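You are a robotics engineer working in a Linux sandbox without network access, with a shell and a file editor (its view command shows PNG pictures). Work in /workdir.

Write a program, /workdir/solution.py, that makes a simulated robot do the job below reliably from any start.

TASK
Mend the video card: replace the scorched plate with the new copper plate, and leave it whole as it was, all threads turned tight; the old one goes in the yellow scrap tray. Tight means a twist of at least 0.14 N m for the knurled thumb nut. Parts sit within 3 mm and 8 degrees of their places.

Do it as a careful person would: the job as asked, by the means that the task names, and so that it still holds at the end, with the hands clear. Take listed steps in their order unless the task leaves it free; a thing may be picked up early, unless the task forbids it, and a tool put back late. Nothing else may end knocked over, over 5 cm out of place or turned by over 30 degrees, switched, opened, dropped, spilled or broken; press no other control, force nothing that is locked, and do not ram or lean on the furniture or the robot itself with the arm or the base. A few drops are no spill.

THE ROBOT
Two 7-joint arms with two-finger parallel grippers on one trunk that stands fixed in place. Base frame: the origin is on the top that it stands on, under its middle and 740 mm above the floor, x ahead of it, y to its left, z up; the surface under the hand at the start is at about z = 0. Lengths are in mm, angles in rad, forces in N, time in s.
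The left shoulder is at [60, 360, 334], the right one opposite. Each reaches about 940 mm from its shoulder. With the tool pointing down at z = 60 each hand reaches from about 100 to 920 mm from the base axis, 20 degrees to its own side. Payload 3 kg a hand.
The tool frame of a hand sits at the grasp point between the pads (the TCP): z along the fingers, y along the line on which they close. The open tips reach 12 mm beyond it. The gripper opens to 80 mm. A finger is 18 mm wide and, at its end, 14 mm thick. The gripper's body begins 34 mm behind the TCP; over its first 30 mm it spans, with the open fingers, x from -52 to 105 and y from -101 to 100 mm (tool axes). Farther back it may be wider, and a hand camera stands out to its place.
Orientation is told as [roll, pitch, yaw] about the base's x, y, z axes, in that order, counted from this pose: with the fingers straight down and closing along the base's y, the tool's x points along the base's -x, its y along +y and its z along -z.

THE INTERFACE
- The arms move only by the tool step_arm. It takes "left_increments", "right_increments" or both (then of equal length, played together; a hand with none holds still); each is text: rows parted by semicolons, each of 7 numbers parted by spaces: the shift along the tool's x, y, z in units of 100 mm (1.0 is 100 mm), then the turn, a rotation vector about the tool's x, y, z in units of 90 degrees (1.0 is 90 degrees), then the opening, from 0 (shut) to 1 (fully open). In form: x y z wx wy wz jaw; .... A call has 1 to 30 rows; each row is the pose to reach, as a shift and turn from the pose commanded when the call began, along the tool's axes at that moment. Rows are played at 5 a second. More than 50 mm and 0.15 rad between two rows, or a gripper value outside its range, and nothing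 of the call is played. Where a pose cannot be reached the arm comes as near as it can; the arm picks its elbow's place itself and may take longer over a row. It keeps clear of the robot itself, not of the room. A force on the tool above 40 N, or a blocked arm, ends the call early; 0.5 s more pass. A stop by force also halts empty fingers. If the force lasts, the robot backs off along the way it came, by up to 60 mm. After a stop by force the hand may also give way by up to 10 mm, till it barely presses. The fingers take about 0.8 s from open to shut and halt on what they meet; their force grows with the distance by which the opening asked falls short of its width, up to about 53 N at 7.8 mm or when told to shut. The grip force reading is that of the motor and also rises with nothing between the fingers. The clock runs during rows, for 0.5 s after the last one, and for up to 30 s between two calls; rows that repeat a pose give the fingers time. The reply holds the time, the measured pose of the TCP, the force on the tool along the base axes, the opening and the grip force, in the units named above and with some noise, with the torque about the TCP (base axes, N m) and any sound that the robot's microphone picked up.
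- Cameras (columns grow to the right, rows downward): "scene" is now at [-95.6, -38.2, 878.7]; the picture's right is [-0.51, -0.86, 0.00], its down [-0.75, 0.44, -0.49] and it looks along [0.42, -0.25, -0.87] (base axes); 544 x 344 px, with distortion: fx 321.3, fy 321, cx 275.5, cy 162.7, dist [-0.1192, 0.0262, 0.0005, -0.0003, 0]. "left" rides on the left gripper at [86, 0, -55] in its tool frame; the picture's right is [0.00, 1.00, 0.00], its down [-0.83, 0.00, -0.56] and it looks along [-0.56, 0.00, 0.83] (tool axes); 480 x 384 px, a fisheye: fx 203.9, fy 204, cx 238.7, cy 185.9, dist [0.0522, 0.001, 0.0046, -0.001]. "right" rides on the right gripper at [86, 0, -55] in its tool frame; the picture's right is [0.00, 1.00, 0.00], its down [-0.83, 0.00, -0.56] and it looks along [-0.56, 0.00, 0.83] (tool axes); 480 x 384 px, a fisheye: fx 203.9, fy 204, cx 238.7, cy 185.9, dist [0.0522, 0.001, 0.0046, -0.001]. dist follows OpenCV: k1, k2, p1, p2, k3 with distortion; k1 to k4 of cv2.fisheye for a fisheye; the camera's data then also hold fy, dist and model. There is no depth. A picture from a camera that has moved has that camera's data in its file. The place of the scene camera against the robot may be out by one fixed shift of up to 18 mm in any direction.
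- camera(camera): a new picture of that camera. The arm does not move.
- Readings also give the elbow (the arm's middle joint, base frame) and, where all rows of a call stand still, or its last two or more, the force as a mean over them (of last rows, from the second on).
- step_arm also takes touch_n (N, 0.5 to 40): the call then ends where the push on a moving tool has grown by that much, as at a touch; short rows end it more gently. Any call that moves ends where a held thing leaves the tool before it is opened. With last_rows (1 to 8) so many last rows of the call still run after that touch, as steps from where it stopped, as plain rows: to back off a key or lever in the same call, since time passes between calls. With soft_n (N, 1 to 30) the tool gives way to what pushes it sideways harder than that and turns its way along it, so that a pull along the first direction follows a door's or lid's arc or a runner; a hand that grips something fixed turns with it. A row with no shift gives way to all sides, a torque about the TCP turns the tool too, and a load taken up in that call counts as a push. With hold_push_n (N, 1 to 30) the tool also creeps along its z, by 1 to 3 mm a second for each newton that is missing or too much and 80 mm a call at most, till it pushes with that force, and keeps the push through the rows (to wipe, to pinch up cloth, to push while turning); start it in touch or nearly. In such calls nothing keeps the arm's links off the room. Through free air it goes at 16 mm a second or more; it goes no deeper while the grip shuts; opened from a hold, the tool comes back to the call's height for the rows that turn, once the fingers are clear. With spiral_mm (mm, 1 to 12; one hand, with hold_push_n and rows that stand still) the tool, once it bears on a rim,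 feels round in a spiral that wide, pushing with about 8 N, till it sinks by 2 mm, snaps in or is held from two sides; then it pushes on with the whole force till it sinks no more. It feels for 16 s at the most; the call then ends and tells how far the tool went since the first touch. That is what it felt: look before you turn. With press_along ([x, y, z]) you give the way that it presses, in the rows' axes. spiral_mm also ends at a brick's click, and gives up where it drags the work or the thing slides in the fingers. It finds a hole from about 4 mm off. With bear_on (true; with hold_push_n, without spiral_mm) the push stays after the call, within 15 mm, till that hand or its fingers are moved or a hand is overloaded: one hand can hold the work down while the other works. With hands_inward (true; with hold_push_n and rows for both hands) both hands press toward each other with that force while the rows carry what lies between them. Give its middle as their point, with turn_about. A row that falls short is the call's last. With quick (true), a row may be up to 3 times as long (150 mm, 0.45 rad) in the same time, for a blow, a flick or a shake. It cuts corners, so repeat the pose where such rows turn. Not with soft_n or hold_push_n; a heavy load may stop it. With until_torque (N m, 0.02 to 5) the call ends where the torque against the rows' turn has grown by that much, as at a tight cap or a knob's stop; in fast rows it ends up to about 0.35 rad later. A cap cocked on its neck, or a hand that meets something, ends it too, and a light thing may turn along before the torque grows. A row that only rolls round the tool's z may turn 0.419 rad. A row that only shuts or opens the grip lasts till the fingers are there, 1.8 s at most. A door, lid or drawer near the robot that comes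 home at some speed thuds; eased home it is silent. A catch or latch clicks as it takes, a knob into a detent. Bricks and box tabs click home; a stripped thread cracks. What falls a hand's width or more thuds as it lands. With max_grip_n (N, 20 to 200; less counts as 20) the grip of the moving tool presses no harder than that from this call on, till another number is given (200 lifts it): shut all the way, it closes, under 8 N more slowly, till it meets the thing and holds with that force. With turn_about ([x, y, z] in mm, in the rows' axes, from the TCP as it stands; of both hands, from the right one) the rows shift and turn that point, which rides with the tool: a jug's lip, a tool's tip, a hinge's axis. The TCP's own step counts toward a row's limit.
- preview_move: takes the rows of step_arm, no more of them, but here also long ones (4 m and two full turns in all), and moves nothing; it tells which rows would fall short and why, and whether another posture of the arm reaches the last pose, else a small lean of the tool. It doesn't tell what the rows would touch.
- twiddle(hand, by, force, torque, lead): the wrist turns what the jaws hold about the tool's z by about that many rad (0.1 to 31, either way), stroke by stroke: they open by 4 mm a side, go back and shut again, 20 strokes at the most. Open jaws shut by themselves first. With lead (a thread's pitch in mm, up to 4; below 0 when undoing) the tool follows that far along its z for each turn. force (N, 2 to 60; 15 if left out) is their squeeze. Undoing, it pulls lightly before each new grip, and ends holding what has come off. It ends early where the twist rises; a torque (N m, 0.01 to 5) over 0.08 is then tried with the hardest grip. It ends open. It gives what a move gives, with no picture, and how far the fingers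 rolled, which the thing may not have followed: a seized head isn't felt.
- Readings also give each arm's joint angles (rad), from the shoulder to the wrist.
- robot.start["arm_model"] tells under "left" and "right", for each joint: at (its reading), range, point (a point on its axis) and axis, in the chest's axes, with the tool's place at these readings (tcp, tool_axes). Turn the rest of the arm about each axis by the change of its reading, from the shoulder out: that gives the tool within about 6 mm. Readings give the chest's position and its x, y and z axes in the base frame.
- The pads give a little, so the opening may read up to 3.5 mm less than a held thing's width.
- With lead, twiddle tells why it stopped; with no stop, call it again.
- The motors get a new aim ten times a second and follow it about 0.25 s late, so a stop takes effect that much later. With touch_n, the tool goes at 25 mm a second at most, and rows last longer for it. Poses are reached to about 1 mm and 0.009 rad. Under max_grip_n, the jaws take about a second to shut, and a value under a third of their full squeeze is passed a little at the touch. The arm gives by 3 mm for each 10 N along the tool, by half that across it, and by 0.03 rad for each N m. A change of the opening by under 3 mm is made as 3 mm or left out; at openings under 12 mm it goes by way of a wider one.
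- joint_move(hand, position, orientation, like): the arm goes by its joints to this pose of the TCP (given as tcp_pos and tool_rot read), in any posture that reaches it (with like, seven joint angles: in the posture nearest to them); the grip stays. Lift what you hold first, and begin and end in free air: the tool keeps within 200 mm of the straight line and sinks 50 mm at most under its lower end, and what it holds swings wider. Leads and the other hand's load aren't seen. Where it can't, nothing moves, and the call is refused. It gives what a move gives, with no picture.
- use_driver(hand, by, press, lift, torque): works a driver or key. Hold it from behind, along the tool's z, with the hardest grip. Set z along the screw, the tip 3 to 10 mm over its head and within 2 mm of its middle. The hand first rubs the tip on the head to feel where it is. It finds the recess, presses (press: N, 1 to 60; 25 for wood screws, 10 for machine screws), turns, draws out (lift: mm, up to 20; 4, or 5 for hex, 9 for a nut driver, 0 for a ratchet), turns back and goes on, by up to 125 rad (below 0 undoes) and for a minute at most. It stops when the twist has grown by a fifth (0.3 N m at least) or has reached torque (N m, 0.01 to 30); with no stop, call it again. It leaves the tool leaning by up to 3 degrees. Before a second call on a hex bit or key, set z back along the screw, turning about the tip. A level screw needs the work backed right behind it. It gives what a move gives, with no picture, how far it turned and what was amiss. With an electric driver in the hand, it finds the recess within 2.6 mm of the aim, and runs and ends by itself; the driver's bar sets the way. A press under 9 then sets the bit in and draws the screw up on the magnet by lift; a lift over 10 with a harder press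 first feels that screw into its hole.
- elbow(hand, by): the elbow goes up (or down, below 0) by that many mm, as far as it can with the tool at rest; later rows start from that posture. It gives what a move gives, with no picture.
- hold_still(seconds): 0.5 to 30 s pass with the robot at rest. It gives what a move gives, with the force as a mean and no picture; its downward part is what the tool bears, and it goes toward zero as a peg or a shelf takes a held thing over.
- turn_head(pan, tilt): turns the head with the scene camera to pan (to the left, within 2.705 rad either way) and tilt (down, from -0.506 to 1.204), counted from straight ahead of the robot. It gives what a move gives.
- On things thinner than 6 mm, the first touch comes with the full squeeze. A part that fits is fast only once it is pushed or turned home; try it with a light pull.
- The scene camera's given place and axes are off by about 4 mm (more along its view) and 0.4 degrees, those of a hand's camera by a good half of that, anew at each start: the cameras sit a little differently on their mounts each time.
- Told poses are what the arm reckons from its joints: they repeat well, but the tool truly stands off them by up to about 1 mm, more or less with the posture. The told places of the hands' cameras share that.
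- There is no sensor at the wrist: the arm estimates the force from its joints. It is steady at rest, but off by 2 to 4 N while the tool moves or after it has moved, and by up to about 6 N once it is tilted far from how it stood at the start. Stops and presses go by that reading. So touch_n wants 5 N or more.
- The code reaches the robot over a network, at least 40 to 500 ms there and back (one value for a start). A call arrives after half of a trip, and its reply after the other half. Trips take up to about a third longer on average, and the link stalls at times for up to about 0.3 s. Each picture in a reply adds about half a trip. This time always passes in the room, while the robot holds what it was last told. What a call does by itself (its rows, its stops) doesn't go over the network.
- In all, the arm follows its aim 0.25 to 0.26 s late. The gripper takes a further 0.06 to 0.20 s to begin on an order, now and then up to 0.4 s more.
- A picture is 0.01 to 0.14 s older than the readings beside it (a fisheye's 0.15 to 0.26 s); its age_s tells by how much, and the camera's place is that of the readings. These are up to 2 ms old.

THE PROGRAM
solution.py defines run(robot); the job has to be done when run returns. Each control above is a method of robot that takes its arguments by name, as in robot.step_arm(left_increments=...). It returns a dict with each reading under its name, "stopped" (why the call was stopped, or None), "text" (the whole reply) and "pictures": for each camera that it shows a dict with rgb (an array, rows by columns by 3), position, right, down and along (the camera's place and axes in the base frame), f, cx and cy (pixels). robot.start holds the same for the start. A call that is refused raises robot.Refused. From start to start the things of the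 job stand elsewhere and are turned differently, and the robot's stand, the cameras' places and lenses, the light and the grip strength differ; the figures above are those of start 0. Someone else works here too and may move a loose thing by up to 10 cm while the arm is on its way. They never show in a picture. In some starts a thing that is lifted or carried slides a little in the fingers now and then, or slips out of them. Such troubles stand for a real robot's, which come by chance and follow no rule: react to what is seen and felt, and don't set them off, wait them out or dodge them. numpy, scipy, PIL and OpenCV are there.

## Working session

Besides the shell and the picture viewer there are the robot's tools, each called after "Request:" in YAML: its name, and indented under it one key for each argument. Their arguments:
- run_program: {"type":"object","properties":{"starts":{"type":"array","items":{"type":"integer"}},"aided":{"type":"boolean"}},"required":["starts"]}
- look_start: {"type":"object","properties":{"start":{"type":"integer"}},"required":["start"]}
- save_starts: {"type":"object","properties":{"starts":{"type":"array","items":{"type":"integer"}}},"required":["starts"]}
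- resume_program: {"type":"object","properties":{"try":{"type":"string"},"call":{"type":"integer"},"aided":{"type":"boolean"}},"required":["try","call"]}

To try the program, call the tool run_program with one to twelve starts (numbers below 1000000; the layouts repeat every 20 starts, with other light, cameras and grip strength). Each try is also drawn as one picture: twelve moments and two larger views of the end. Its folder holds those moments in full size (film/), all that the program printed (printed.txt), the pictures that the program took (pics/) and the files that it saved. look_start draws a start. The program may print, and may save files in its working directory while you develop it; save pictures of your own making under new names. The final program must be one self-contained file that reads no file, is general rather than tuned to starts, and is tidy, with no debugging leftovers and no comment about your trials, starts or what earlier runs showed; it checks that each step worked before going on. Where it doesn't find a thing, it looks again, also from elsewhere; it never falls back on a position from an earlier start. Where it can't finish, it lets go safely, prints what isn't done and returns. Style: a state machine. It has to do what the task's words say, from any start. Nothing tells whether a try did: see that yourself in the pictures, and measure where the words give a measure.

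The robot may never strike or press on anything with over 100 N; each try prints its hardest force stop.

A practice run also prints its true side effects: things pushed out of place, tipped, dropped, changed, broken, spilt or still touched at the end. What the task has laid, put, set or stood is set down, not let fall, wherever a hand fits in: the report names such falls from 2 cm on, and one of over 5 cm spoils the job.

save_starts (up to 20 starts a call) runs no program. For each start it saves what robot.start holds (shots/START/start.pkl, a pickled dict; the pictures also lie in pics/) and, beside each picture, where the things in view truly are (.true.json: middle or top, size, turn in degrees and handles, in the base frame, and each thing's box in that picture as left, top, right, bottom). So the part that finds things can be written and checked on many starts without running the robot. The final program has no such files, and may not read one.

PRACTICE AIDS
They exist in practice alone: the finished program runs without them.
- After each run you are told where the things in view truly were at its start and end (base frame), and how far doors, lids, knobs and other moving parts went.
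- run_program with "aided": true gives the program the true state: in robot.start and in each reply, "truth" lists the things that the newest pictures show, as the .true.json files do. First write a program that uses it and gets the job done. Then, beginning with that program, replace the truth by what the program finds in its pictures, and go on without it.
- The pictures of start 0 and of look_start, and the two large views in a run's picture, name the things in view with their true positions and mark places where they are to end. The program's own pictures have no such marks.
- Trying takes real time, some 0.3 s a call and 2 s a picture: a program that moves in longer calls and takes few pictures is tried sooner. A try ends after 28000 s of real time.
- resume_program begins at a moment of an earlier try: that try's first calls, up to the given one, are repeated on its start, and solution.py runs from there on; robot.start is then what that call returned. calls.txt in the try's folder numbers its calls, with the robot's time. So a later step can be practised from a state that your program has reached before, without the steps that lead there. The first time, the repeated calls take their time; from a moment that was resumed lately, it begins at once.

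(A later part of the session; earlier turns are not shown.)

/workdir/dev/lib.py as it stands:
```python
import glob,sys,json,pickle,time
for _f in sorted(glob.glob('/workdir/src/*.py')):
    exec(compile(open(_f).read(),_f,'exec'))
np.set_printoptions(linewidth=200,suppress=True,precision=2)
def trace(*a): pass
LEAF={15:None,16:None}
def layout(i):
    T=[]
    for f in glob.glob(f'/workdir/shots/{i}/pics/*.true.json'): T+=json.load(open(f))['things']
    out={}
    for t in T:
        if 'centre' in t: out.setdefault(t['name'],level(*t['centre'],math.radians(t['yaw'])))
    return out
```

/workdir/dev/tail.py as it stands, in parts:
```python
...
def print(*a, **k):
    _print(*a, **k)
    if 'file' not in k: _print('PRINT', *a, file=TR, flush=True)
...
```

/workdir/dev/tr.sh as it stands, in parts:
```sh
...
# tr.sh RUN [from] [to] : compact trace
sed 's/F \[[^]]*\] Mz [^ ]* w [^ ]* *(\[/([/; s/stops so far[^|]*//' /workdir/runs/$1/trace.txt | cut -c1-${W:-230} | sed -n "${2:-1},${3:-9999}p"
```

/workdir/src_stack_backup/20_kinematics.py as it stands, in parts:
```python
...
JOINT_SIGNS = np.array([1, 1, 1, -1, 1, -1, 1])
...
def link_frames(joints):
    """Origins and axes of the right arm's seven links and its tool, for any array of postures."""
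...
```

```bash
cd /workdir; sed -n '/UNDO_NUT/,$p' runs/026_start36/trace.txt | grep -v "joint_move\|^  fit\|picture" | cut -c1-330 | sed 's/stops so far[^|]*//' | head -60
```

```text
== UNDO_NUT first nut right t54
  plans 16 1.1s [-0.02  0.28  1.46  2.68  2.28 -0.33 -2.49] slack 13.3
   #43 t58 r rows3  [156.3, -64.0, 111.7] [0.001, -0.201, 1.562] F [-0.7, 2.2, 0.7] Mz 0.13 w 38.2 [-0.01  0.3   1.46  2.7   2.19 -0.34 -2.39]  
   #45 t60 r rows1  [156.4, -64.0, 99.4] [0.001, -0.199, 1.562] F [-0.1, 0.8, 1.2] Mz 0.1 w 38.2 [ 0.13  0.28  1.33  2.72  2.13 -0.29 -2.31]  
   #46 t62 r rows9 {'touch_n': 7} [156.2, -64.3, 69.8] [0.001, -0.199, 1.562] F [-1.2, 1.4, 2.1] Mz 0.1 w 38.2 [ 0.83  0.18  0.66  2.75  2.   -0.1  -2.1 ]  
   #47 t64 r rows14 {'max_grip_n': 200} [156.7, -64.1, 69.8] [0.002, -0.201, 1.932] F [-10.4, -14.3, 38.5] Mz 0.21 w 20.1 [ 0.64  0.12  0.82  2.88  1.45  0.   -1.93]  | stopped in row 6 (right hand): the force on the tool passed its limit at 48 N (the readings are from after the stop); the co
PRINT Trouble at "undo the thumb nuts": the fingers could not turn the first nut.
== RECOVER first nut right t64
   #48 t67 r rows3  [156.7, -64.1, 69.9] [0.007, -0.206, 1.941] F [0.0, 1.6, 1.0] Mz -0.04 w 29.9 [ 0.64  0.12  0.82  2.88  1.45  0.02 -1.95]  | stopped in row 1 (right hand): the force on the tool passed its limit at 49 N (the readings are from after the stop); the commanded pose is now the 
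   #49 t69 r rows3  [156.4, -64.1, 114.5] [0.007, -0.206, 1.941] F [-1.3, 0.5, 1.1] Mz -0.16 w 38.1 [ 0.65 -0.22  0.81  2.99  1.14  0.29 -1.58]  
  plans 3 0.0s [ 0.35 -0.74  1.12  2.92  0.94  0.86 -0.33] slack 15.1
   #54 t75 r rows3  [156.2, -63.6, 170.2] [-0.004, 0.0, 0.939] F [-0.9, 0.9, 1.2] Mz 0.03 w 80.1 [ 0.34 -0.76  1.14  2.92  0.95  0.87 -0.34]  
   #57 t79 r rows3  [156.6, -63.9, 170.0] [-0.004, -0.003, -0.415] F [-1.1, 1.3, 2.1] Mz 0.17 w 80.1 [ 0.35 -0.74  1.12  2.92  0.93  0.86  1.03]  
   #61 t86 r rows3  [156.5, -63.6, 170.3] [0.0, 0.003, 2.288] F [2.4, 2.0, 1.6] Mz 0.11 w 80.1 [ 0.37 -0.71  1.09  2.92  0.9   0.83 -1.65]  
   #64 t90 r rows3  [156.4, -64.0, 170.2] [0.005, 0.002, -2.644] F [1.1, 0.8, 1.2] Mz 0.09 w 80.1 [ 0.38 -0.7   1.08  2.93  0.89  0.82 -2.99]  
== UNDO_NUT first nut right t90
  plans 13 0.8s [ 0.22 -0.42  1.29  2.93  0.92  0.51 -1.45] slack 8.8
   #69 t101 r rows3  [155.4, -63.0, 110.1] [-0.004, -0.002, 2.082] F [0.1, 2.4, 0.8] Mz 0.14 w 38.4 [ 0.23 -0.35  1.27  2.94  0.86  0.45 -1.41]  
   #71 t102 r rows1  [155.6, -63.4, 98.2] [-0.003, -0.002, 2.084] F [-0.3, 0.4, 1.9] Mz 0.18 w 38.4 [ 0.14 -0.27  1.36  2.94  0.82  0.36 -1.38]  
   #72 t105 r rows9 {'touch_n': 7} [155.2, -63.3, 67.7] [-0.003, -0.002, 2.082] F [-0.6, 1.2, 0.9] Mz 0.12 w 38.4 [-0.63 -0.14  2.1   2.94  0.74  0.18 -1.34]  
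   #73 t107 r rows6 {'max_grip_n': 200} [156.3, -62.5, 68.1] [0.0, -0.002, 2.88] F [0.9, -3.5, 7.2] Mz 0.04 w 19.7 [-0.81 -0.09  2.22  2.95  0.53  0.15 -1.99]  | stopped in row 5 (right hand): the force on the tool passed its limit at 57 N (the readings are from after the stop); the commanded
PRINT Trouble at "undo the thumb nuts": the fingers could not turn the first nut.
== RECOVER first nut right t107
   #74 t110 r rows3  [156.3, -62.6, 68.3] [0.005, -0.007, 2.888] F [0.2, 1.8, -0.1] Mz 0.11 w 37.6 [-0.81 -0.09  2.21  2.95  0.52  0.16 -2.  ]  | stopped in row 1 (right hand): the force on the tool passed its limit at 53 N (the readings are from after the stop); the commanded pose is now the
   #75 t111 r rows3  [156.0, -62.3, 114.9] [0.009, -0.007, 2.89] F [-0.9, 0.4, 1.5] Mz -0.02 w 38.1 [-0.96  0.32  2.    2.95 -0.72  0.44 -1.15]  
  plans 3 0.0s [-1.    0.71  2.05  2.92 -0.9   0.83 -0.01] slack 12.3
   #79 t117 r rows3  [155.7, -63.2, 170.3] [0.0, 0.0, 1.888] F [-0.2, -0.3, 0.9] Mz -0.05 w 79.7 [-0.98  0.73  2.03  2.92 -0.92  0.85  0.  ]  
   #83 t122 r rows3  [155.6, -63.1, 169.9] [0.005, 0.0, 0.541] F [-1.1, 1.8, 2.2] Mz 0.05 w 79.7 [-0.98  0.73  2.03  2.92 -0.93  0.84  1.35]  
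   #88 t130 r rows3  [155.3, -63.4, 169.8] [0.004, 0.002, -3.045] F [0.1, 1.9, 1.5] Mz 0.1 w 79.7 [-0.96  0.76  2.    2.92 -0.95  0.88 -1.32]  
   #92 t135 r rows3  [155.4, -63.4, 170.0] [-0.004, -0.003, -1.697] F [0.4, 1.0, 1.0] Mz 0.1 w 79.7 [-0.94  0.78  1.99  2.91 -0.97  0.9  -2.66]  
== UNDO_NUT first nut right t135
  plans 13 0.8s [-0.98  0.32  2.03  2.96 -0.74  0.43 -0.33] slack 9.0
   #98 t149 r rows3  [155.2, -63.2, 110.0] [-0.004, -0.002, 2.087] F [-0.9, 2.1, 1.7] Mz 0.16 w 38.2 [-0.92  0.3   1.96  2.96 -0.77  0.41 -0.3 ]  
   #100 t150 r rows1  [155.4, -63.1, 98.2] [-0.004, 0.0, 2.087] F [-0.2, 2.8, 0.1] Mz 0.17 w 38.2 [-0.83  0.22  1.89  2.96 -0.72  0.33 -0.34]  
   #101 t153 r rows9 {'touch_n': 7} [155.6, -63.6, 67.9] [-0.001, -0.002, 2.087] F [1.2, 1.3, 1.1] Mz 0.14 w 38.2 [ 0.15  0.1   0.95  2.96 -0.56  0.15 -0.44]  
   #102 t154 r rows6 {'max_grip_n': 200} [156.3, -63.0, 68.2] [0.0, 0.0, 2.443] F [5.9, 11.7, -21.1] Mz 0.12 w 19.6 [ 0.07  0.12  1.    2.94 -0.62  0.17 -0.75]  | stopped in row 4 (right hand): the force on the tool passed its limit at 62 N (the readings are from after the stop); the commande
PRINT Trouble at "undo the thumb nuts": the fingers could not turn the first nut.
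== RECOVER first nut right t154
   #103 t157 r rows3  [156.3, -63.0, 68.2] [-0.002, 0.0, 2.445] F [-0.8, 0.7, 3.3] Mz -0.03 w 37.6 [ 0.08  0.11  1.    2.94 -0.63  0.16 -0.75]  
   #104 t159 r rows3  [156.6, -63.0, 115.2] [-0.002, 0.0, 2.445] F [-1.7, 1.7, 1.4] Mz -0.06 w 37.6 [-0.99  0.31  2.04  2.96 -0.73  0.42 -0.7 ]  
  plans 5 0.0s [-0.97  0.47  2.13  2.84 -0.66  0.68 -0.69] slack 31.9
   #107 t162 r rows3  [155.1, -23.1, 170.2] [-0.002, 0.0, 2.445] F [0.9, 3.4, -0.3] Mz -0.03 w 79.6 [-0.93  0.49  2.09  2.83 -0.7   0.69 -0.66]  
   #110 t166 r rows3  [155.0, -23.0, 169.9] [-0.003, -0.002, 1.098] F [0.0, 2.7, 1.5] Mz 0.06 w 79.6 [-0.91  0.51  2.06  2.83 -0.73  0.7   0.71]  
   #114 t172 r rows3  [155.0, -22.9, 170.1] [-0.003, 0.0, -2.49] F [-0.4, 1.7, 1.8] Mz 0.12 w 79.6 [-0.89  0.53  2.04  2.83 -0.75  0.72 -1.97]  
   #117 t176 r rows3  [155.0, -23.4, 170.0] [0.0, -0.004, -1.141] F [-0.5, 0.9, 1.6] Mz 0.04 w 79.6 [-0.87  0.54  2.02  2.82 -0.77  0.73 -3.31]  
== UNDO_NUT first nut right t176
  plans 18 1.2s [-1.01  0.3   2.07  2.96 -0.7   0.42 -0.09] slack 9.0
   #123 t192 r rows3  [155.1, -63.3, 109.7] [-0.003, 0.0, 1.82] F [0.3, 2.4, 1.5] Mz 0.14 w 37.7 [-0.94  0.29  1.99  2.96 -0.74  0.4  -0.06]  
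   #125 t193 r rows1  [155.7, -63.3, 98.4] [-0.002, 0.0, 1.82] F [0.1, 1.8, 1.8] Mz 0.16 w 37.7 [-0.86  0.21  1.92  2.96 -0.68  0.33 -0.1 ]  
   #126 t195 r rows9 {'touch_n': 7} [154.7, -63.0, 67.9] [-0.003, 0.0, 1.822] F [-0.7, 1.8, 2.8] Mz 0.12 w 37.7 [ 0.18  0.1   0.93  2.95 -0.56  0.15 -0.17]  
   #127 t197 r rows6 {'max_grip_n': 200} [156.2, -62.9, 68.2] [-0.002, -0.002, 2.18] F [0.4, 1.2, 10.1] Mz -0.04 w 18.5 [ 0.09  0.11  0.99  2.95 -0.62  0.16 -0.49]  | stopped in row 4 (right hand): the force on the tool passed its limit at 62 N (the readings are from after the stop); the comm
PRINT Trouble at "undo the thumb nuts": the fingers could not turn the first nut.
== RECOVER first nut right t197
   #128 t198 r rows3  [156.1, -63.0, 68.1] [0.0, 0.0, 2.18] F [0.1, 2.0, 0.7] Mz -0.07 w 28.6 [ 0.08  0.11  0.99  2.94 -0.62  0.16 -0.49]  | stopped in row 1 (right hand): the force on the tool passed its limit at 58 N (the readings are from after the stop); the commanded pose is now the meas
   #129 t200 r rows3  [156.0, -62.5, 115.6] [-0.002, -0.002, 2.18] F [-0.7, 2.2, 0.0] Mz -0.06 w 38.4 [-0.99  0.31  2.05  2.96 -0.72  0.42 -0.44]  
  plans 5 0.0s [-1.09  0.64  2.05  2.89 -0.85  0.78 -0.45] slack 21.7
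   #132 t203 r rows3  [195.2, -63.2, 169.9] [0.003, 0.002, 2.182] F [-0.7, 2.4, 0.9] Mz -0.16 w 79.6 [-1.06  0.66  2.02  2.88 -0.87  0.81 -0.43]  
   #135 t207 r rows3  [195.5, -63.3, 169.7] [-0.004, 0.005, 0.834] F [-1.4, 1.4, 1.7] Mz 0.01 w 79.6 [-1.06  0.67  2.01  2.88 -0.88  0.81  0.92]  
   #139 t214 r rows3  [194.8, -64.0, 169.3] [0.009, -0.002, -2.754] F [1.0, 2.2, 1.0] Mz 0.01 w 79.6 [-1.03  0.69  1.99  2.88 -0.91  0.84 -1.75]  
   #142 t218 r rows3  [195.0, -63.7, 169.6] [-0.003, -0.005, -1.398] F [-1.5, 2.4, 1.7] Mz 0.14 w 79.6 [-1.02  0.71  1.98  2.88 -0.92  0.85 -3.1 ]  
```

```bash
cd /workdir; for r in 39 28 23 33; do echo "--- $r"; grep -B3 "could not turn" runs/026_start$r/trace.txt | cut -c1-300 | sed 's/stops so far[^|]*//'; done
```

```text
--- 39
   #88 t166 r rows12 {'max_grip_n': 200} [195.8, 56.3, 68.8] [0.0, 0.002, -2.878] F [3.7, 0.3, -0.1] Mz 0.32 w 19.2 [ 0.36  0.39  0.77  2.55 -0.73  0.4  -1.62]  
   #89 t169 r rows11  [194.7, 55.8, 68.5] [0.002, 0.004, -0.536] F [0.3, -0.7, 0.7] Mz 0.13 w 32.4 [ 1.18  0.25  0.07  2.6  -0.05  0.29  1.83]  
   #90 t170 r rows12 {'max_grip_n': 200} [194.8, 56.6, 68.5] [0.0, 0.004, -0.525] F [1.2, -0.8, -0.1] Mz 0.19 w 19.2 [ 1.17  0.26  0.07  2.59 -0.05  0.29  1.82]  | stopped in row 1 (right hand): the force on the tool passed its limit at 40 N (the readings are fro
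PRINT Trouble at "undo the thumb nuts": the fingers could not turn the second nut.
--- 28
   #408 t820 l rows3  [194.7, -17.0, 68.8] [-0.002, 0.0, 1.049] F [-2.1, -0.3, 0.2] Mz -0.03 w 31.8 [-0.25  0.81  1.25  2.59 -1.33  0.78 -3.12]  
   #409 t822 l rows11  [194.7, -17.4, 68.8] [0.0, 0.002, -1.299] F [-0.8, -1.3, 2.3] Mz -0.04 w 31.8 [ 0.18  0.35  0.89  2.65 -0.82  0.38  0.51]  
   #410 t826 l rows12 {'max_grip_n': np.float64(38.0)} [192.8, -13.4, 69.0] [-0.002, 0.0, 2.346] F [-1.3, 0.6, 6.1] Mz 0.18 w 19.9 [-0.18  0.65  1.19  2.61 -1.22  0.65 -1.87]  | stopped in row 10 (left hand): the force on the tool passed its limit at 40 N (the re
PRINT Trouble at "turn the thumb nuts tight": the fingers could not turn the first nut.
--- 23
   #635 t1198 r rows3  [241.4, -364.8, 69.0] [0.002, -0.005, 2.888] F [0.5, -0.7, 0.5] Mz 0.1 w 32.1 [-0.5   0.13  0.64  2.87  2.73 -0.19  0.8 ]  
   #636 t1199 r rows4  [243.4, -367.2, 67.9] [0.002, 0.004, -2.353] F [0.1, -1.7, 1.1] Mz 0.08 w 32.1 [-0.74  0.14  0.96  2.91  2.47 -0.18  0.09]  
   #637 t1202 r rows6 {'max_grip_n': 32.0} [239.8, -360.4, 68.7] [0.011, 0.0, 2.368] F [1.3, 0.1, -1.8] Mz -0.01 w 19.1 [-0.3   0.12  0.44  2.86  2.82 -0.19  1.23]  | stopped in row 6 (right hand): the force on the tool passed its limit at 45 N (the readings are 
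PRINT Trouble at "turn the thumb nuts tight": the fingers could not turn the first nut.
--- 33
   #136 t327 r rows6 {'max_grip_n': 200} [245.1, -293.7, 69.6] [0.002, 0.001, -1.965] F [1.4, 1.6, 0.7] Mz 0.0 w 18.6 [ 2.37 -0.28 -1.68  3.    1.92 -0.3   0.72]  
   #137 t330 r rows5  [244.8, -295.6, 70.0] [-0.002, 0.002, 2.737] F [0.6, 0.0, 0.8] Mz 0.24 w 32.5 [ 2.65 -0.18 -2.03  2.9   2.34 -0.22  1.8 ]  
   #138 t331 r rows6 {'max_grip_n': 200} [245.6, -293.8, 69.8] [-0.004, 0.002, 2.747] F [-1.4, 0.7, 4.3] Mz 0.06 w 18.6 [ 2.66 -0.18 -2.03  2.9   2.33 -0.22  1.81]  | stopped in row 1 (right hand): the force on the tool passed its limit at 40 N (the readings are 
PRINT Trouble at "undo the thumb nuts": the fingers could not turn the second nut.
--
   #190 t458 r rows6 {'max_grip_n': 200} [244.9, -294.3, 70.3] [-0.002, 0.003, -1.962] F [-1.0, 6.5, 7.1] Mz 0.1 w 18.6 [ 2.36 -0.28 -1.68  3.    1.94 -0.3   0.68]  
   #191 t461 r rows5  [244.2, -295.7, 70.8] [-0.002, 0.003, 2.74] F [-0.7, -0.2, 0.5] Mz -0.01 w 32.5 [ 2.65 -0.17 -2.04  2.9   2.36 -0.22  1.78]  
   #192 t463 r rows6 {'max_grip_n': 200} [245.0, -293.9, 70.5] [-0.004, 0.004, 2.749] F [-0.2, -0.7, 1.9] Mz 0.07 w 22.6 [ 2.66 -0.17 -2.04  2.9   2.36 -0.22  1.78]  | stopped in row 1 (right hand): the force on the tool passed its limit at 40 N (the readings are
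PRINT Trouble at "undo the thumb nuts": the fingers could not turn the second nut.
```

View /workdir/runs/026_start36/film.png

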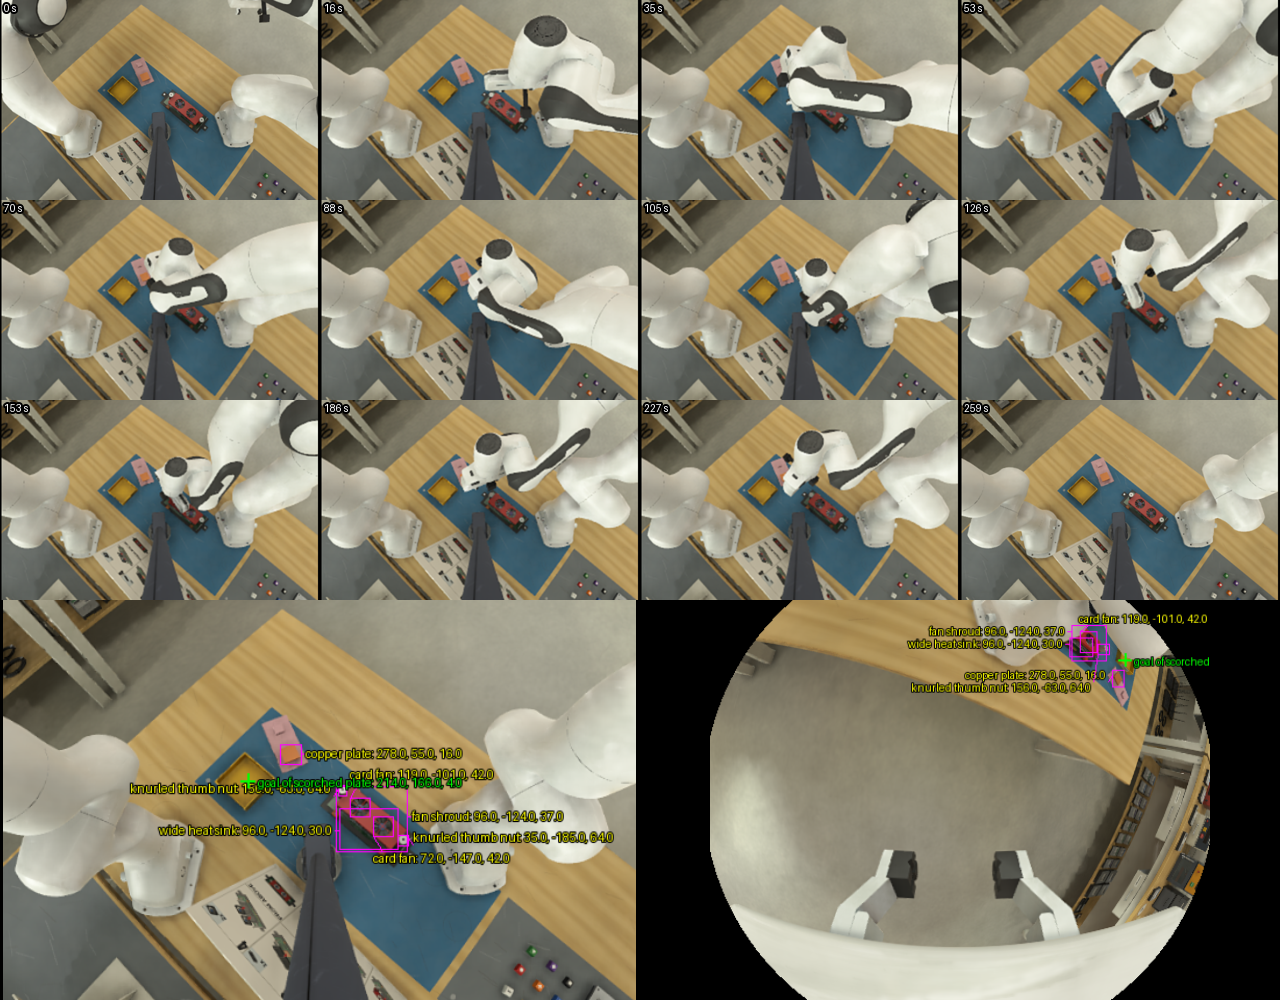

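```bash
cd /workdir; cat > dev/t32.py <<'E'
exec(open('/workdir/dev/lib.py').read())
def sv(q):
    o,r=link_frames(np.array(q)); ax=r[:7,:,2]*JOINT_SIGNS[:,None]
    J=np.concatenate([np.cross(ax,o[-1:]-o[:7])/1000,ax],-1); U,s,V=np.linalg.svd(J.T); return s[-1].round(3),U[:,-1].round(2)
if __name__=='__main__' and sys.argv[0].endswith('t32.py'):
  for q in ([0.83,0.18,0.66,2.75,2.,-0.1,-2.1],[0.64,0.12,0.82,2.88,1.45,0.,-1.93],[-0.63,-0.14,2.1,2.94,0.74,0.18,-1.34],[-0.81,-0.09,2.22,2.95,0.53,0.15,-1.99],[0.15,0.1,0.95,2.96,-0.56,0.15,-0.44],[1.18,0.25,0.07,2.6,-0.05,0.29,1.83],[-0.18,0.65,1.19,2.61,-1.22,0.65,-1.87],[-0.3,0.12,0.44,2.86,2.82,-0.19,1.23],[2.66,-0.18,-2.03,2.9,2.33,-0.22,1.81],[-0.07,0.41,1.213,2.555,-0.763,0.571,-2.524],[-0.518,0.288,1.452,2.724,2.459,-0.475,-1.592],[0.665, 0.204, 0.058, 1.913, -0.014, 1.025, 0.73]): print(q,*sv(q))
E
python3 dev/t32.py; grep -n "#47 \|#48 " runs/026_start36/trace.txt; sed -n 45,50p runs/026_start36/calls.txt | cut -c1-300
```

```text
[0.83, 0.18, 0.66, 2.75, 2.0, -0.1, -2.1] 0.016 [ 0.22  0.14  0.91 -0.23  0.23  0.04]
[0.64, 0.12, 0.82, 2.88, 1.45, 0.0, -1.93] 0.033 [-0.18 -0.34 -0.84  0.37 -0.1  -0.02]
[-0.63, -0.14, 2.1, 2.94, 0.74, 0.18, -1.34] 0.021 [ 0.11  0.14 -0.98  0.11  0.03  0.01]
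[-0.81, -0.09, 2.22, 2.95, 0.53, 0.15, -1.99] 0.018 [ 0.1   0.17 -0.97  0.12  0.07  0.01]
[0.15, 0.1, 0.95, 2.96, -0.56, 0.15, -0.44] 0.018 [ 0.01  0.18 -0.97  0.06 -0.11 -0.01]
[1.18, 0.25, 0.07, 2.6, -0.05, 0.29, 1.83] 0.197 [ 0.34 -0.37  0.62  0.11  0.58  0.11]
[-0.18, 0.65, 1.19, 2.61, -1.22, 0.65, -1.87] 0.114 [-0.14  0.36 -0.91  0.06 -0.1  -0.04]
[-0.3, 0.12, 0.44, 2.86, 2.82, -0.19, 1.23] 0.04 [-0.06 -0.25  0.9   0.35  0.05  0.02]
[2.66, -0.18, -2.03, 2.9, 2.33, -0.22, 1.81] 0.029 [ 0.04  0.2  -0.97 -0.14 -0.09 -0.02]
[-0.07, 0.41, 1.213, 2.555, -0.763, 0.571, -2.524] 0.085 [ 0.   -0.53  0.84  0.01  0.08  0.02]
[-0.518, 0.288, 1.452, 2.724, 2.459, -0.475, -1.592] 0.054 [ 0.2   0.48 -0.84 -0.17  0.01 -0.02]
[0.665, 0.204, 0.058, 1.913, -0.014, 1.025, 0.73] 0.183 [-0.69 -0.62 -0.26  0.2  -0.2   0.  ]
59:   #47 t64 r rows14 {'max_grip_n': 200} [156.7, -64.1, 69.8] [0.002, -0.201, 1.932] F [-10.4, -14.3, 38.5] Mz 0.21 w 20.1 [ 0.64  0.12  0.82  2.88  1.45  0.   -1.93]  stops so far: 1, the hardest at 48 N | stopped in row 6 (right hand): the force on the tool passed its limit at 48 N (the readings are from after the stop); the commanded pose is now the measured one
62:   #48 t67 r rows3  [156.7, -64.1, 69.9] [0.007, -0.206, 1.941] F [0.0, 1.6, 1.0] Mz -0.04 w 29.9 [ 0.64  0.12  0.82  2.88  1.45  0.02 -1.95]  stops so far: 2, the hardest at 49 N | stopped in row 1 (right hand): the force on the tool passed its limit at 49 N (the readings are from after the stop); the commanded pose is now the measured one
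45 59.5 s step_arm
46 61.9 s step_arm
47 64.0 s step_arm
48 67.4 s step_arm
49 68.6 s step_arm
50 69.8 s joint_move
```

```bash
cd /workdir; show() { sed -n "/$2/,\$p" runs/026_start$1/trace.txt | grep "^==\|plans\|preview\|PRINT\|REFUSED\|stopped" | sed 's/stops so far[^|]*//; s/right hand would fall short: //; s/the arm would meet the robot.s body/BODY/; s/another posture of the arm reaches the last pose/other/' | cut -c1-200 | head -$3; }; echo 31; show 31 "== SCRAP" 32; echo 37; show 37 "== SCRAP" 26;  echo 38; show 38 "== PARK_COOLER" 26; echo 33; show 33 "== UNDO_NUT second" 30
```

```text
31
== SCRAP_OLD_PLATE scorched plate right t534
  plans 23 2.6s [-1.52 -0.55  1.22  2.98  1.2   1.25  0.19] slack 3.1
   #235 preview row 3, 4, 5 (row 3: BODY; short by 12.0 mm and 0.0 rad; other)
   #247 preview row 3, 4, 5 (row 3: BODY; short by 9.0 mm and 0.0 rad; other)
   #259 preview row 3, 4, 5 (row 3: BODY; short by 9.0 mm and 0.0 rad; other)
   #263 preview row 3, 4, 5 (row 3: BODY; short by 9.0 mm and 0.0 rad; other)
   #267 preview row 3, 4, 5 (row 3: BODY; short by 9.0 mm and 0.0 rad; other)
   #269 preview row 3, 4, 5 (row 3: BODY; short by 9.0 mm and 0.0 rad; other)
  plans 1 0.1s [-1.76 -1.16  1.5   2.98  1.43  1.9  -0.01] slack 4.8
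   #273 preview row 2, 3, 4, 5 (row 2: BODY; short by 4.0 mm and 0.0 rad; no clear posture reaches the last pose from here; it does with the tool turned by [0.0, 0.192, 0.175] rad about 
PRINT Trouble at "put the scorched plate in the tray": the arm found no way.
== RECOVER scorched plate right t595
  plans 3 0.0s [-2.29 -0.88  1.54  2.51  1.1   1.05  0.03] slack 91.3
== SCRAP_OLD_PLATE scorched plate right t618
  plans 27 2.5s [-1.6  -0.69  1.32  2.97  1.27  1.38  0.15] slack 3.1
   #292 preview row 3, 4, 5 (row 3: BODY; short by 13.0 mm and 0.0 rad; other)
   #305 preview row 3, 4, 5 (row 3: BODY; short by 9.0 mm and 0.0 rad; other)
   #318 preview row 3, 4, 5 (row 3: BODY; short by 9.0 mm and 0.0 rad; other)
   #331 preview row 3, 4, 5 (row 3: BODY; short by 9.0 mm and 0.0 rad; other)
   #344 preview row 3, 4, 5 (row 3: BODY; short by 13.0 mm and 0.0 rad; other)
   #346 preview row 3, 4, 5 (row 3: BODY; short by 9.0 mm and 0.0 rad; other)
  plans 1 0.1s [-1.76 -1.16  1.5   2.98  1.43  1.9  -0.01] slack 4.8
   #348 preview row 2, 3, 4, 5 (row 2: BODY; short by 4.0 mm and 0.0 rad; no clear posture reaches the last pose from here; it does with the tool turned by [0.0, 0.192, 0.175] rad about 
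PRINT Trouble at "put the scorched plate in the tray": the arm found no way.
== RECOVER scorched plate right t706
  plans 3 0.0s [-2.32 -1.33  1.49  2.49  1.36  1.42 -1.09] slack 72.3
== SCRAP_OLD_PLATE scorched plate right t729
  plans 20 2.2s [-1.7  -1.16  1.49  2.95  1.46  1.83  0.07] slack 3.1
   #367 preview row 3, 4, 5 (row 3: BODY; short by 12.0 mm and 0.0 rad; other)
   #371 preview row 3, 4, 5 (row 3: BODY; short by 12.0 mm and 0.0 rad; other)
   #384 preview row 3, 4, 5 (row 3: BODY; short by 9.0 mm and 0.0 rad; other)
   #397 preview row 3, 4, 5 (row 3: BODY; short by 9.0 mm and 0.0 rad; other)
37
== SCRAP_OLD_PLATE scorched plate right t572
  plans 11 1.3s [-1.41 -0.32  1.01  2.97  1.05  1.12  0.23] slack 4.8
   #238 preview row 3, 4, 5 (row 3: BODY; short by 9.0 mm and 0.0 rad; other)
   #240 preview row 3, 4, 5 (row 3: BODY; short by 9.0 mm and 0.0 rad; other)
   #243 preview row 3, 4, 5 (row 3: BODY; short by 13.0 mm and 0.0 rad; other)
   #245 preview row 3, 4, 5 (row 3: BODY; short by 12.0 mm and 0.0 rad; other)
   #247 preview row 3, 4, 5 (row 3: BODY; short by 9.0 mm and 0.0 rad; other)
   #250 preview row 3, 4, 5 (row 3: BODY; short by 13.0 mm and 0.0 rad; other)
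  plans 1 0.1s [-1.76 -1.09  1.48  2.98  1.4   1.83 -0.01] slack 5.0
   #254 preview row 2, 3, 4, 5 (row 2: BODY; short by 4.0 mm and 0.0 rad; no clear posture reaches the last pose from here; it does with the tool turned by [0.0, 0.192, 0.175] rad about 
PRINT Trouble at "put the scorched plate in the tray": the arm found no way.
== RECOVER scorched plate right t604
  plans 3 0.0s [-2.29 -0.94  1.53  2.52  1.14  1.09 -0.01] slack 53.5
== SCRAP_OLD_PLATE scorched plate right t631
  plans 11 1.3s [-1.75 -0.79  1.43  2.93  1.3   1.56  0.07] slack 5.0
   #275 preview row 3, 4, 5 (row 3: BODY; short by 9.0 mm and 0.0 rad; other)
   #277 preview row 3, 4, 5 (row 3: BODY; short by 14.0 mm and 0.0 rad; other)
   #279 preview row 3, 4, 5 (row 3: BODY; short by 9.0 mm and 0.0 rad; other)
   #281 preview row 3, 4, 5 (row 3: BODY; short by 14.0 mm and 0.0 rad; other)
   #283 preview row 3, 4, 5 (row 3: BODY; short by 14.0 mm and 0.0 rad; other)
   #285 preview row 3, 4, 5, 6 (row 3: BODY; short by 14.0 mm and 0.0 rad; other)
  plans 1 0.1s [-1.76 -1.09  1.48  2.98  1.4   1.83 -0.01] slack 5.0
   #288 preview row 2, 3, 4, 5 (row 2: BODY; short by 4.0 mm and 0.0 rad; no clear posture reaches the last pose from here; it does with the tool turned by [0.0, 0.192, 0.175] rad about 
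PRINT Trouble at "put the scorched plate in the tray": the arm found no way.
== RECOVER scorched plate right t652
  plans 3 0.0s [-2.32 -1.28  1.5   2.49  1.34  1.39 -1.09] slack 17.2
38
== PARK_COOLER shroud right t487
  plans 3 1.7s [-1.35 -0.37  1.6   2.75 -2.62 -0.47  1.35] slack 3.0
   #189 preview row 2, 3, 4, 5, 6, 7, 8, 9, 10, 11, 12, 13, 14, 15, 16, 17, 18, 19, 20, 21, 22, 23 (row 2: BODY; short by 8.0 mm and 0.0 rad; another posture of the arm reaches the last 
  plans 1 0.3s [-1.21 -0.46  1.57  2.82 -2.51 -0.48  1.33] slack 6.6
   #202 t534 r rows11 {'touch_n': 6} [42.2, -169.7, 31.6] [0.0, 0.201, 2.609] F [-0.8, -0.8, -0.4] Mz 0.02 w 57.2 [-0.58 -0.47  2.18  2.82 -2.19 -0.27  1.21]  stopped in row 7 (right hand): the force 
== PARK_COOLER heat sink right t539
  plans 2 1.5s [-1.45 -0.41  1.83  2.65 -2.79 -0.5   1.63] slack 6.4
   #210 preview row 3, 4, 5, 6, 7, 8, 9, 10, 11, 12, 13, 14, 15, 16, 17, 18, 19, 20, 21, 22, 23 (row 3: BODY; short by 13.0 mm and 0.0 rad; another posture of the arm reaches the last po
   #212 preview row 3, 4, 5, 6, 7, 8, 9, 10, 11, 12, 13, 14, 15, 16, 17, 18, 19, 20, 21 (row 3: BODY; short by 13.0 mm and 0.0 rad; other)
  plans 2 0.1s [-1.1  -0.4   1.49  2.79 -2.79 -0.51  1.63] slack 4.9
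   #215 preview row 3, 4, 5 (row 3: BODY; short by 7.0 mm and 0.0 rad; no clear posture reaches the last pose from here; it does with the tool turned by [-0.262, 0.0, 0.0] rad about the 
   #217 preview row 3, 4, 5 (row 3: BODY; short by 11.0 mm and 0.0 rad; no clear posture reaches the last pose from here; it does with the tool turned by [-0.192, 0.175, -0.035] rad abou
PRINT Trouble at "take the shroud and the heat sink off": the arm found no way.
== RECOVER heat sink right t554
  plans 1 0.4s [ 1.2  -0.4   0.11  2.51  0.05  1.04  1.63] slack 34.2
  plans 5 0.0s [ 1.17  0.27  0.28  2.36 -0.14  0.53 -2.13] slack 17.9
== PARK_COOLER heat sink left t631
  plans 0 0.0s
  plans 0 0.0s
PRINT Trouble at "take the shroud and the heat sink off": the arm found no way.
== RECOVER heat sink left t631
== PARK_COOLER heat sink right t650
  plans 2 1.5s [-1.44 -0.43  1.81  2.66 -2.75 -0.51  1.59] slack 4.6
   #268 preview row 3, 4, 5, 6, 7, 8, 9, 10, 11, 12, 13, 14, 15, 16, 17, 18, 19, 20, 21 (row 3: BODY; short by 13.0 mm and 0.0 rad; other)
   #270 preview row 3, 4, 5, 6, 7, 8, 9, 10, 11, 12, 13, 14, 15, 16, 17, 18, 19, 20, 21, 22, 23 (row 3: BODY; short by 13.0 mm and 0.0 rad; another posture of the arm reaches the last po
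  plans 2 0.1s [-1.1  -0.4   1.49  2.79 -2.79 -0.51  1.63] slack 4.9
33
== UNDO_NUT second nut right t254
  plans 20 1.8s [ 1.89 -0.14 -1.41  2.8   2.76 -0.39  1.23] slack 3.5
   #138 t331 r rows6 {'max_grip_n': 200} [245.6, -293.8, 69.8] [-0.004, 0.002, 2.747] F [-1.4, 0.7, 4.3] Mz 0.06 w 18.6 [ 2.66 -0.18 -2.03  2.9   2.33 -0.22  1.81]  | stopped in row 1 (right hand): th
PRINT Trouble at "undo the thumb nuts": the fingers could not turn the second nut.
== RECOVER second nut right t331
  plans 3 0.1s [ 2.43  1.07 -1.92  2.98  1.15  1.13 -3.29] slack 5.9
== UNDO_NUT second nut right t413
  plans 14 1.8s [ 1.87 -0.15 -1.39  2.81  2.76 -0.39  1.23] slack 3.1
   #192 t463 r rows6 {'max_grip_n': 200} [245.0, -293.9, 70.5] [-0.004, 0.004, 2.749] F [-0.2, -0.7, 1.9] Mz 0.07 w 22.6 [ 2.66 -0.17 -2.04  2.9   2.36 -0.22  1.78]  | stopped in row 1 (right hand): t
PRINT Trouble at "undo the thumb nuts": the fingers could not turn the second nut.
== RECOVER second nut right t463
  plans 2 0.1s [ 2.44  1.07 -1.91  2.98  1.15  1.13 -3.29] slack 6.6
== PARK_NUT second nut right t510
  plans 0 0.0s
  plans 0 0.0s
PRINT Trouble at "take the thumb nuts off": the arm found no way.
== RECOVER second nut right t510
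== PARK_NUT second nut right t517
  plans 0 0.0s
  plans 0 0.0s
PRINT Trouble at "take the thumb nuts off": the arm found no way.
== RECOVER second nut right t517
== PARK_NUT second nut right t519
  plans 0 0.0s
  plans 0 0.0s
PRINT Trouble at "take the thumb nuts off": the arm found no way.
== RECOVER second nut right t519
== PARK_NUT second nut right t520
  plans 0 0.0s
  plans 0 0.0s
```

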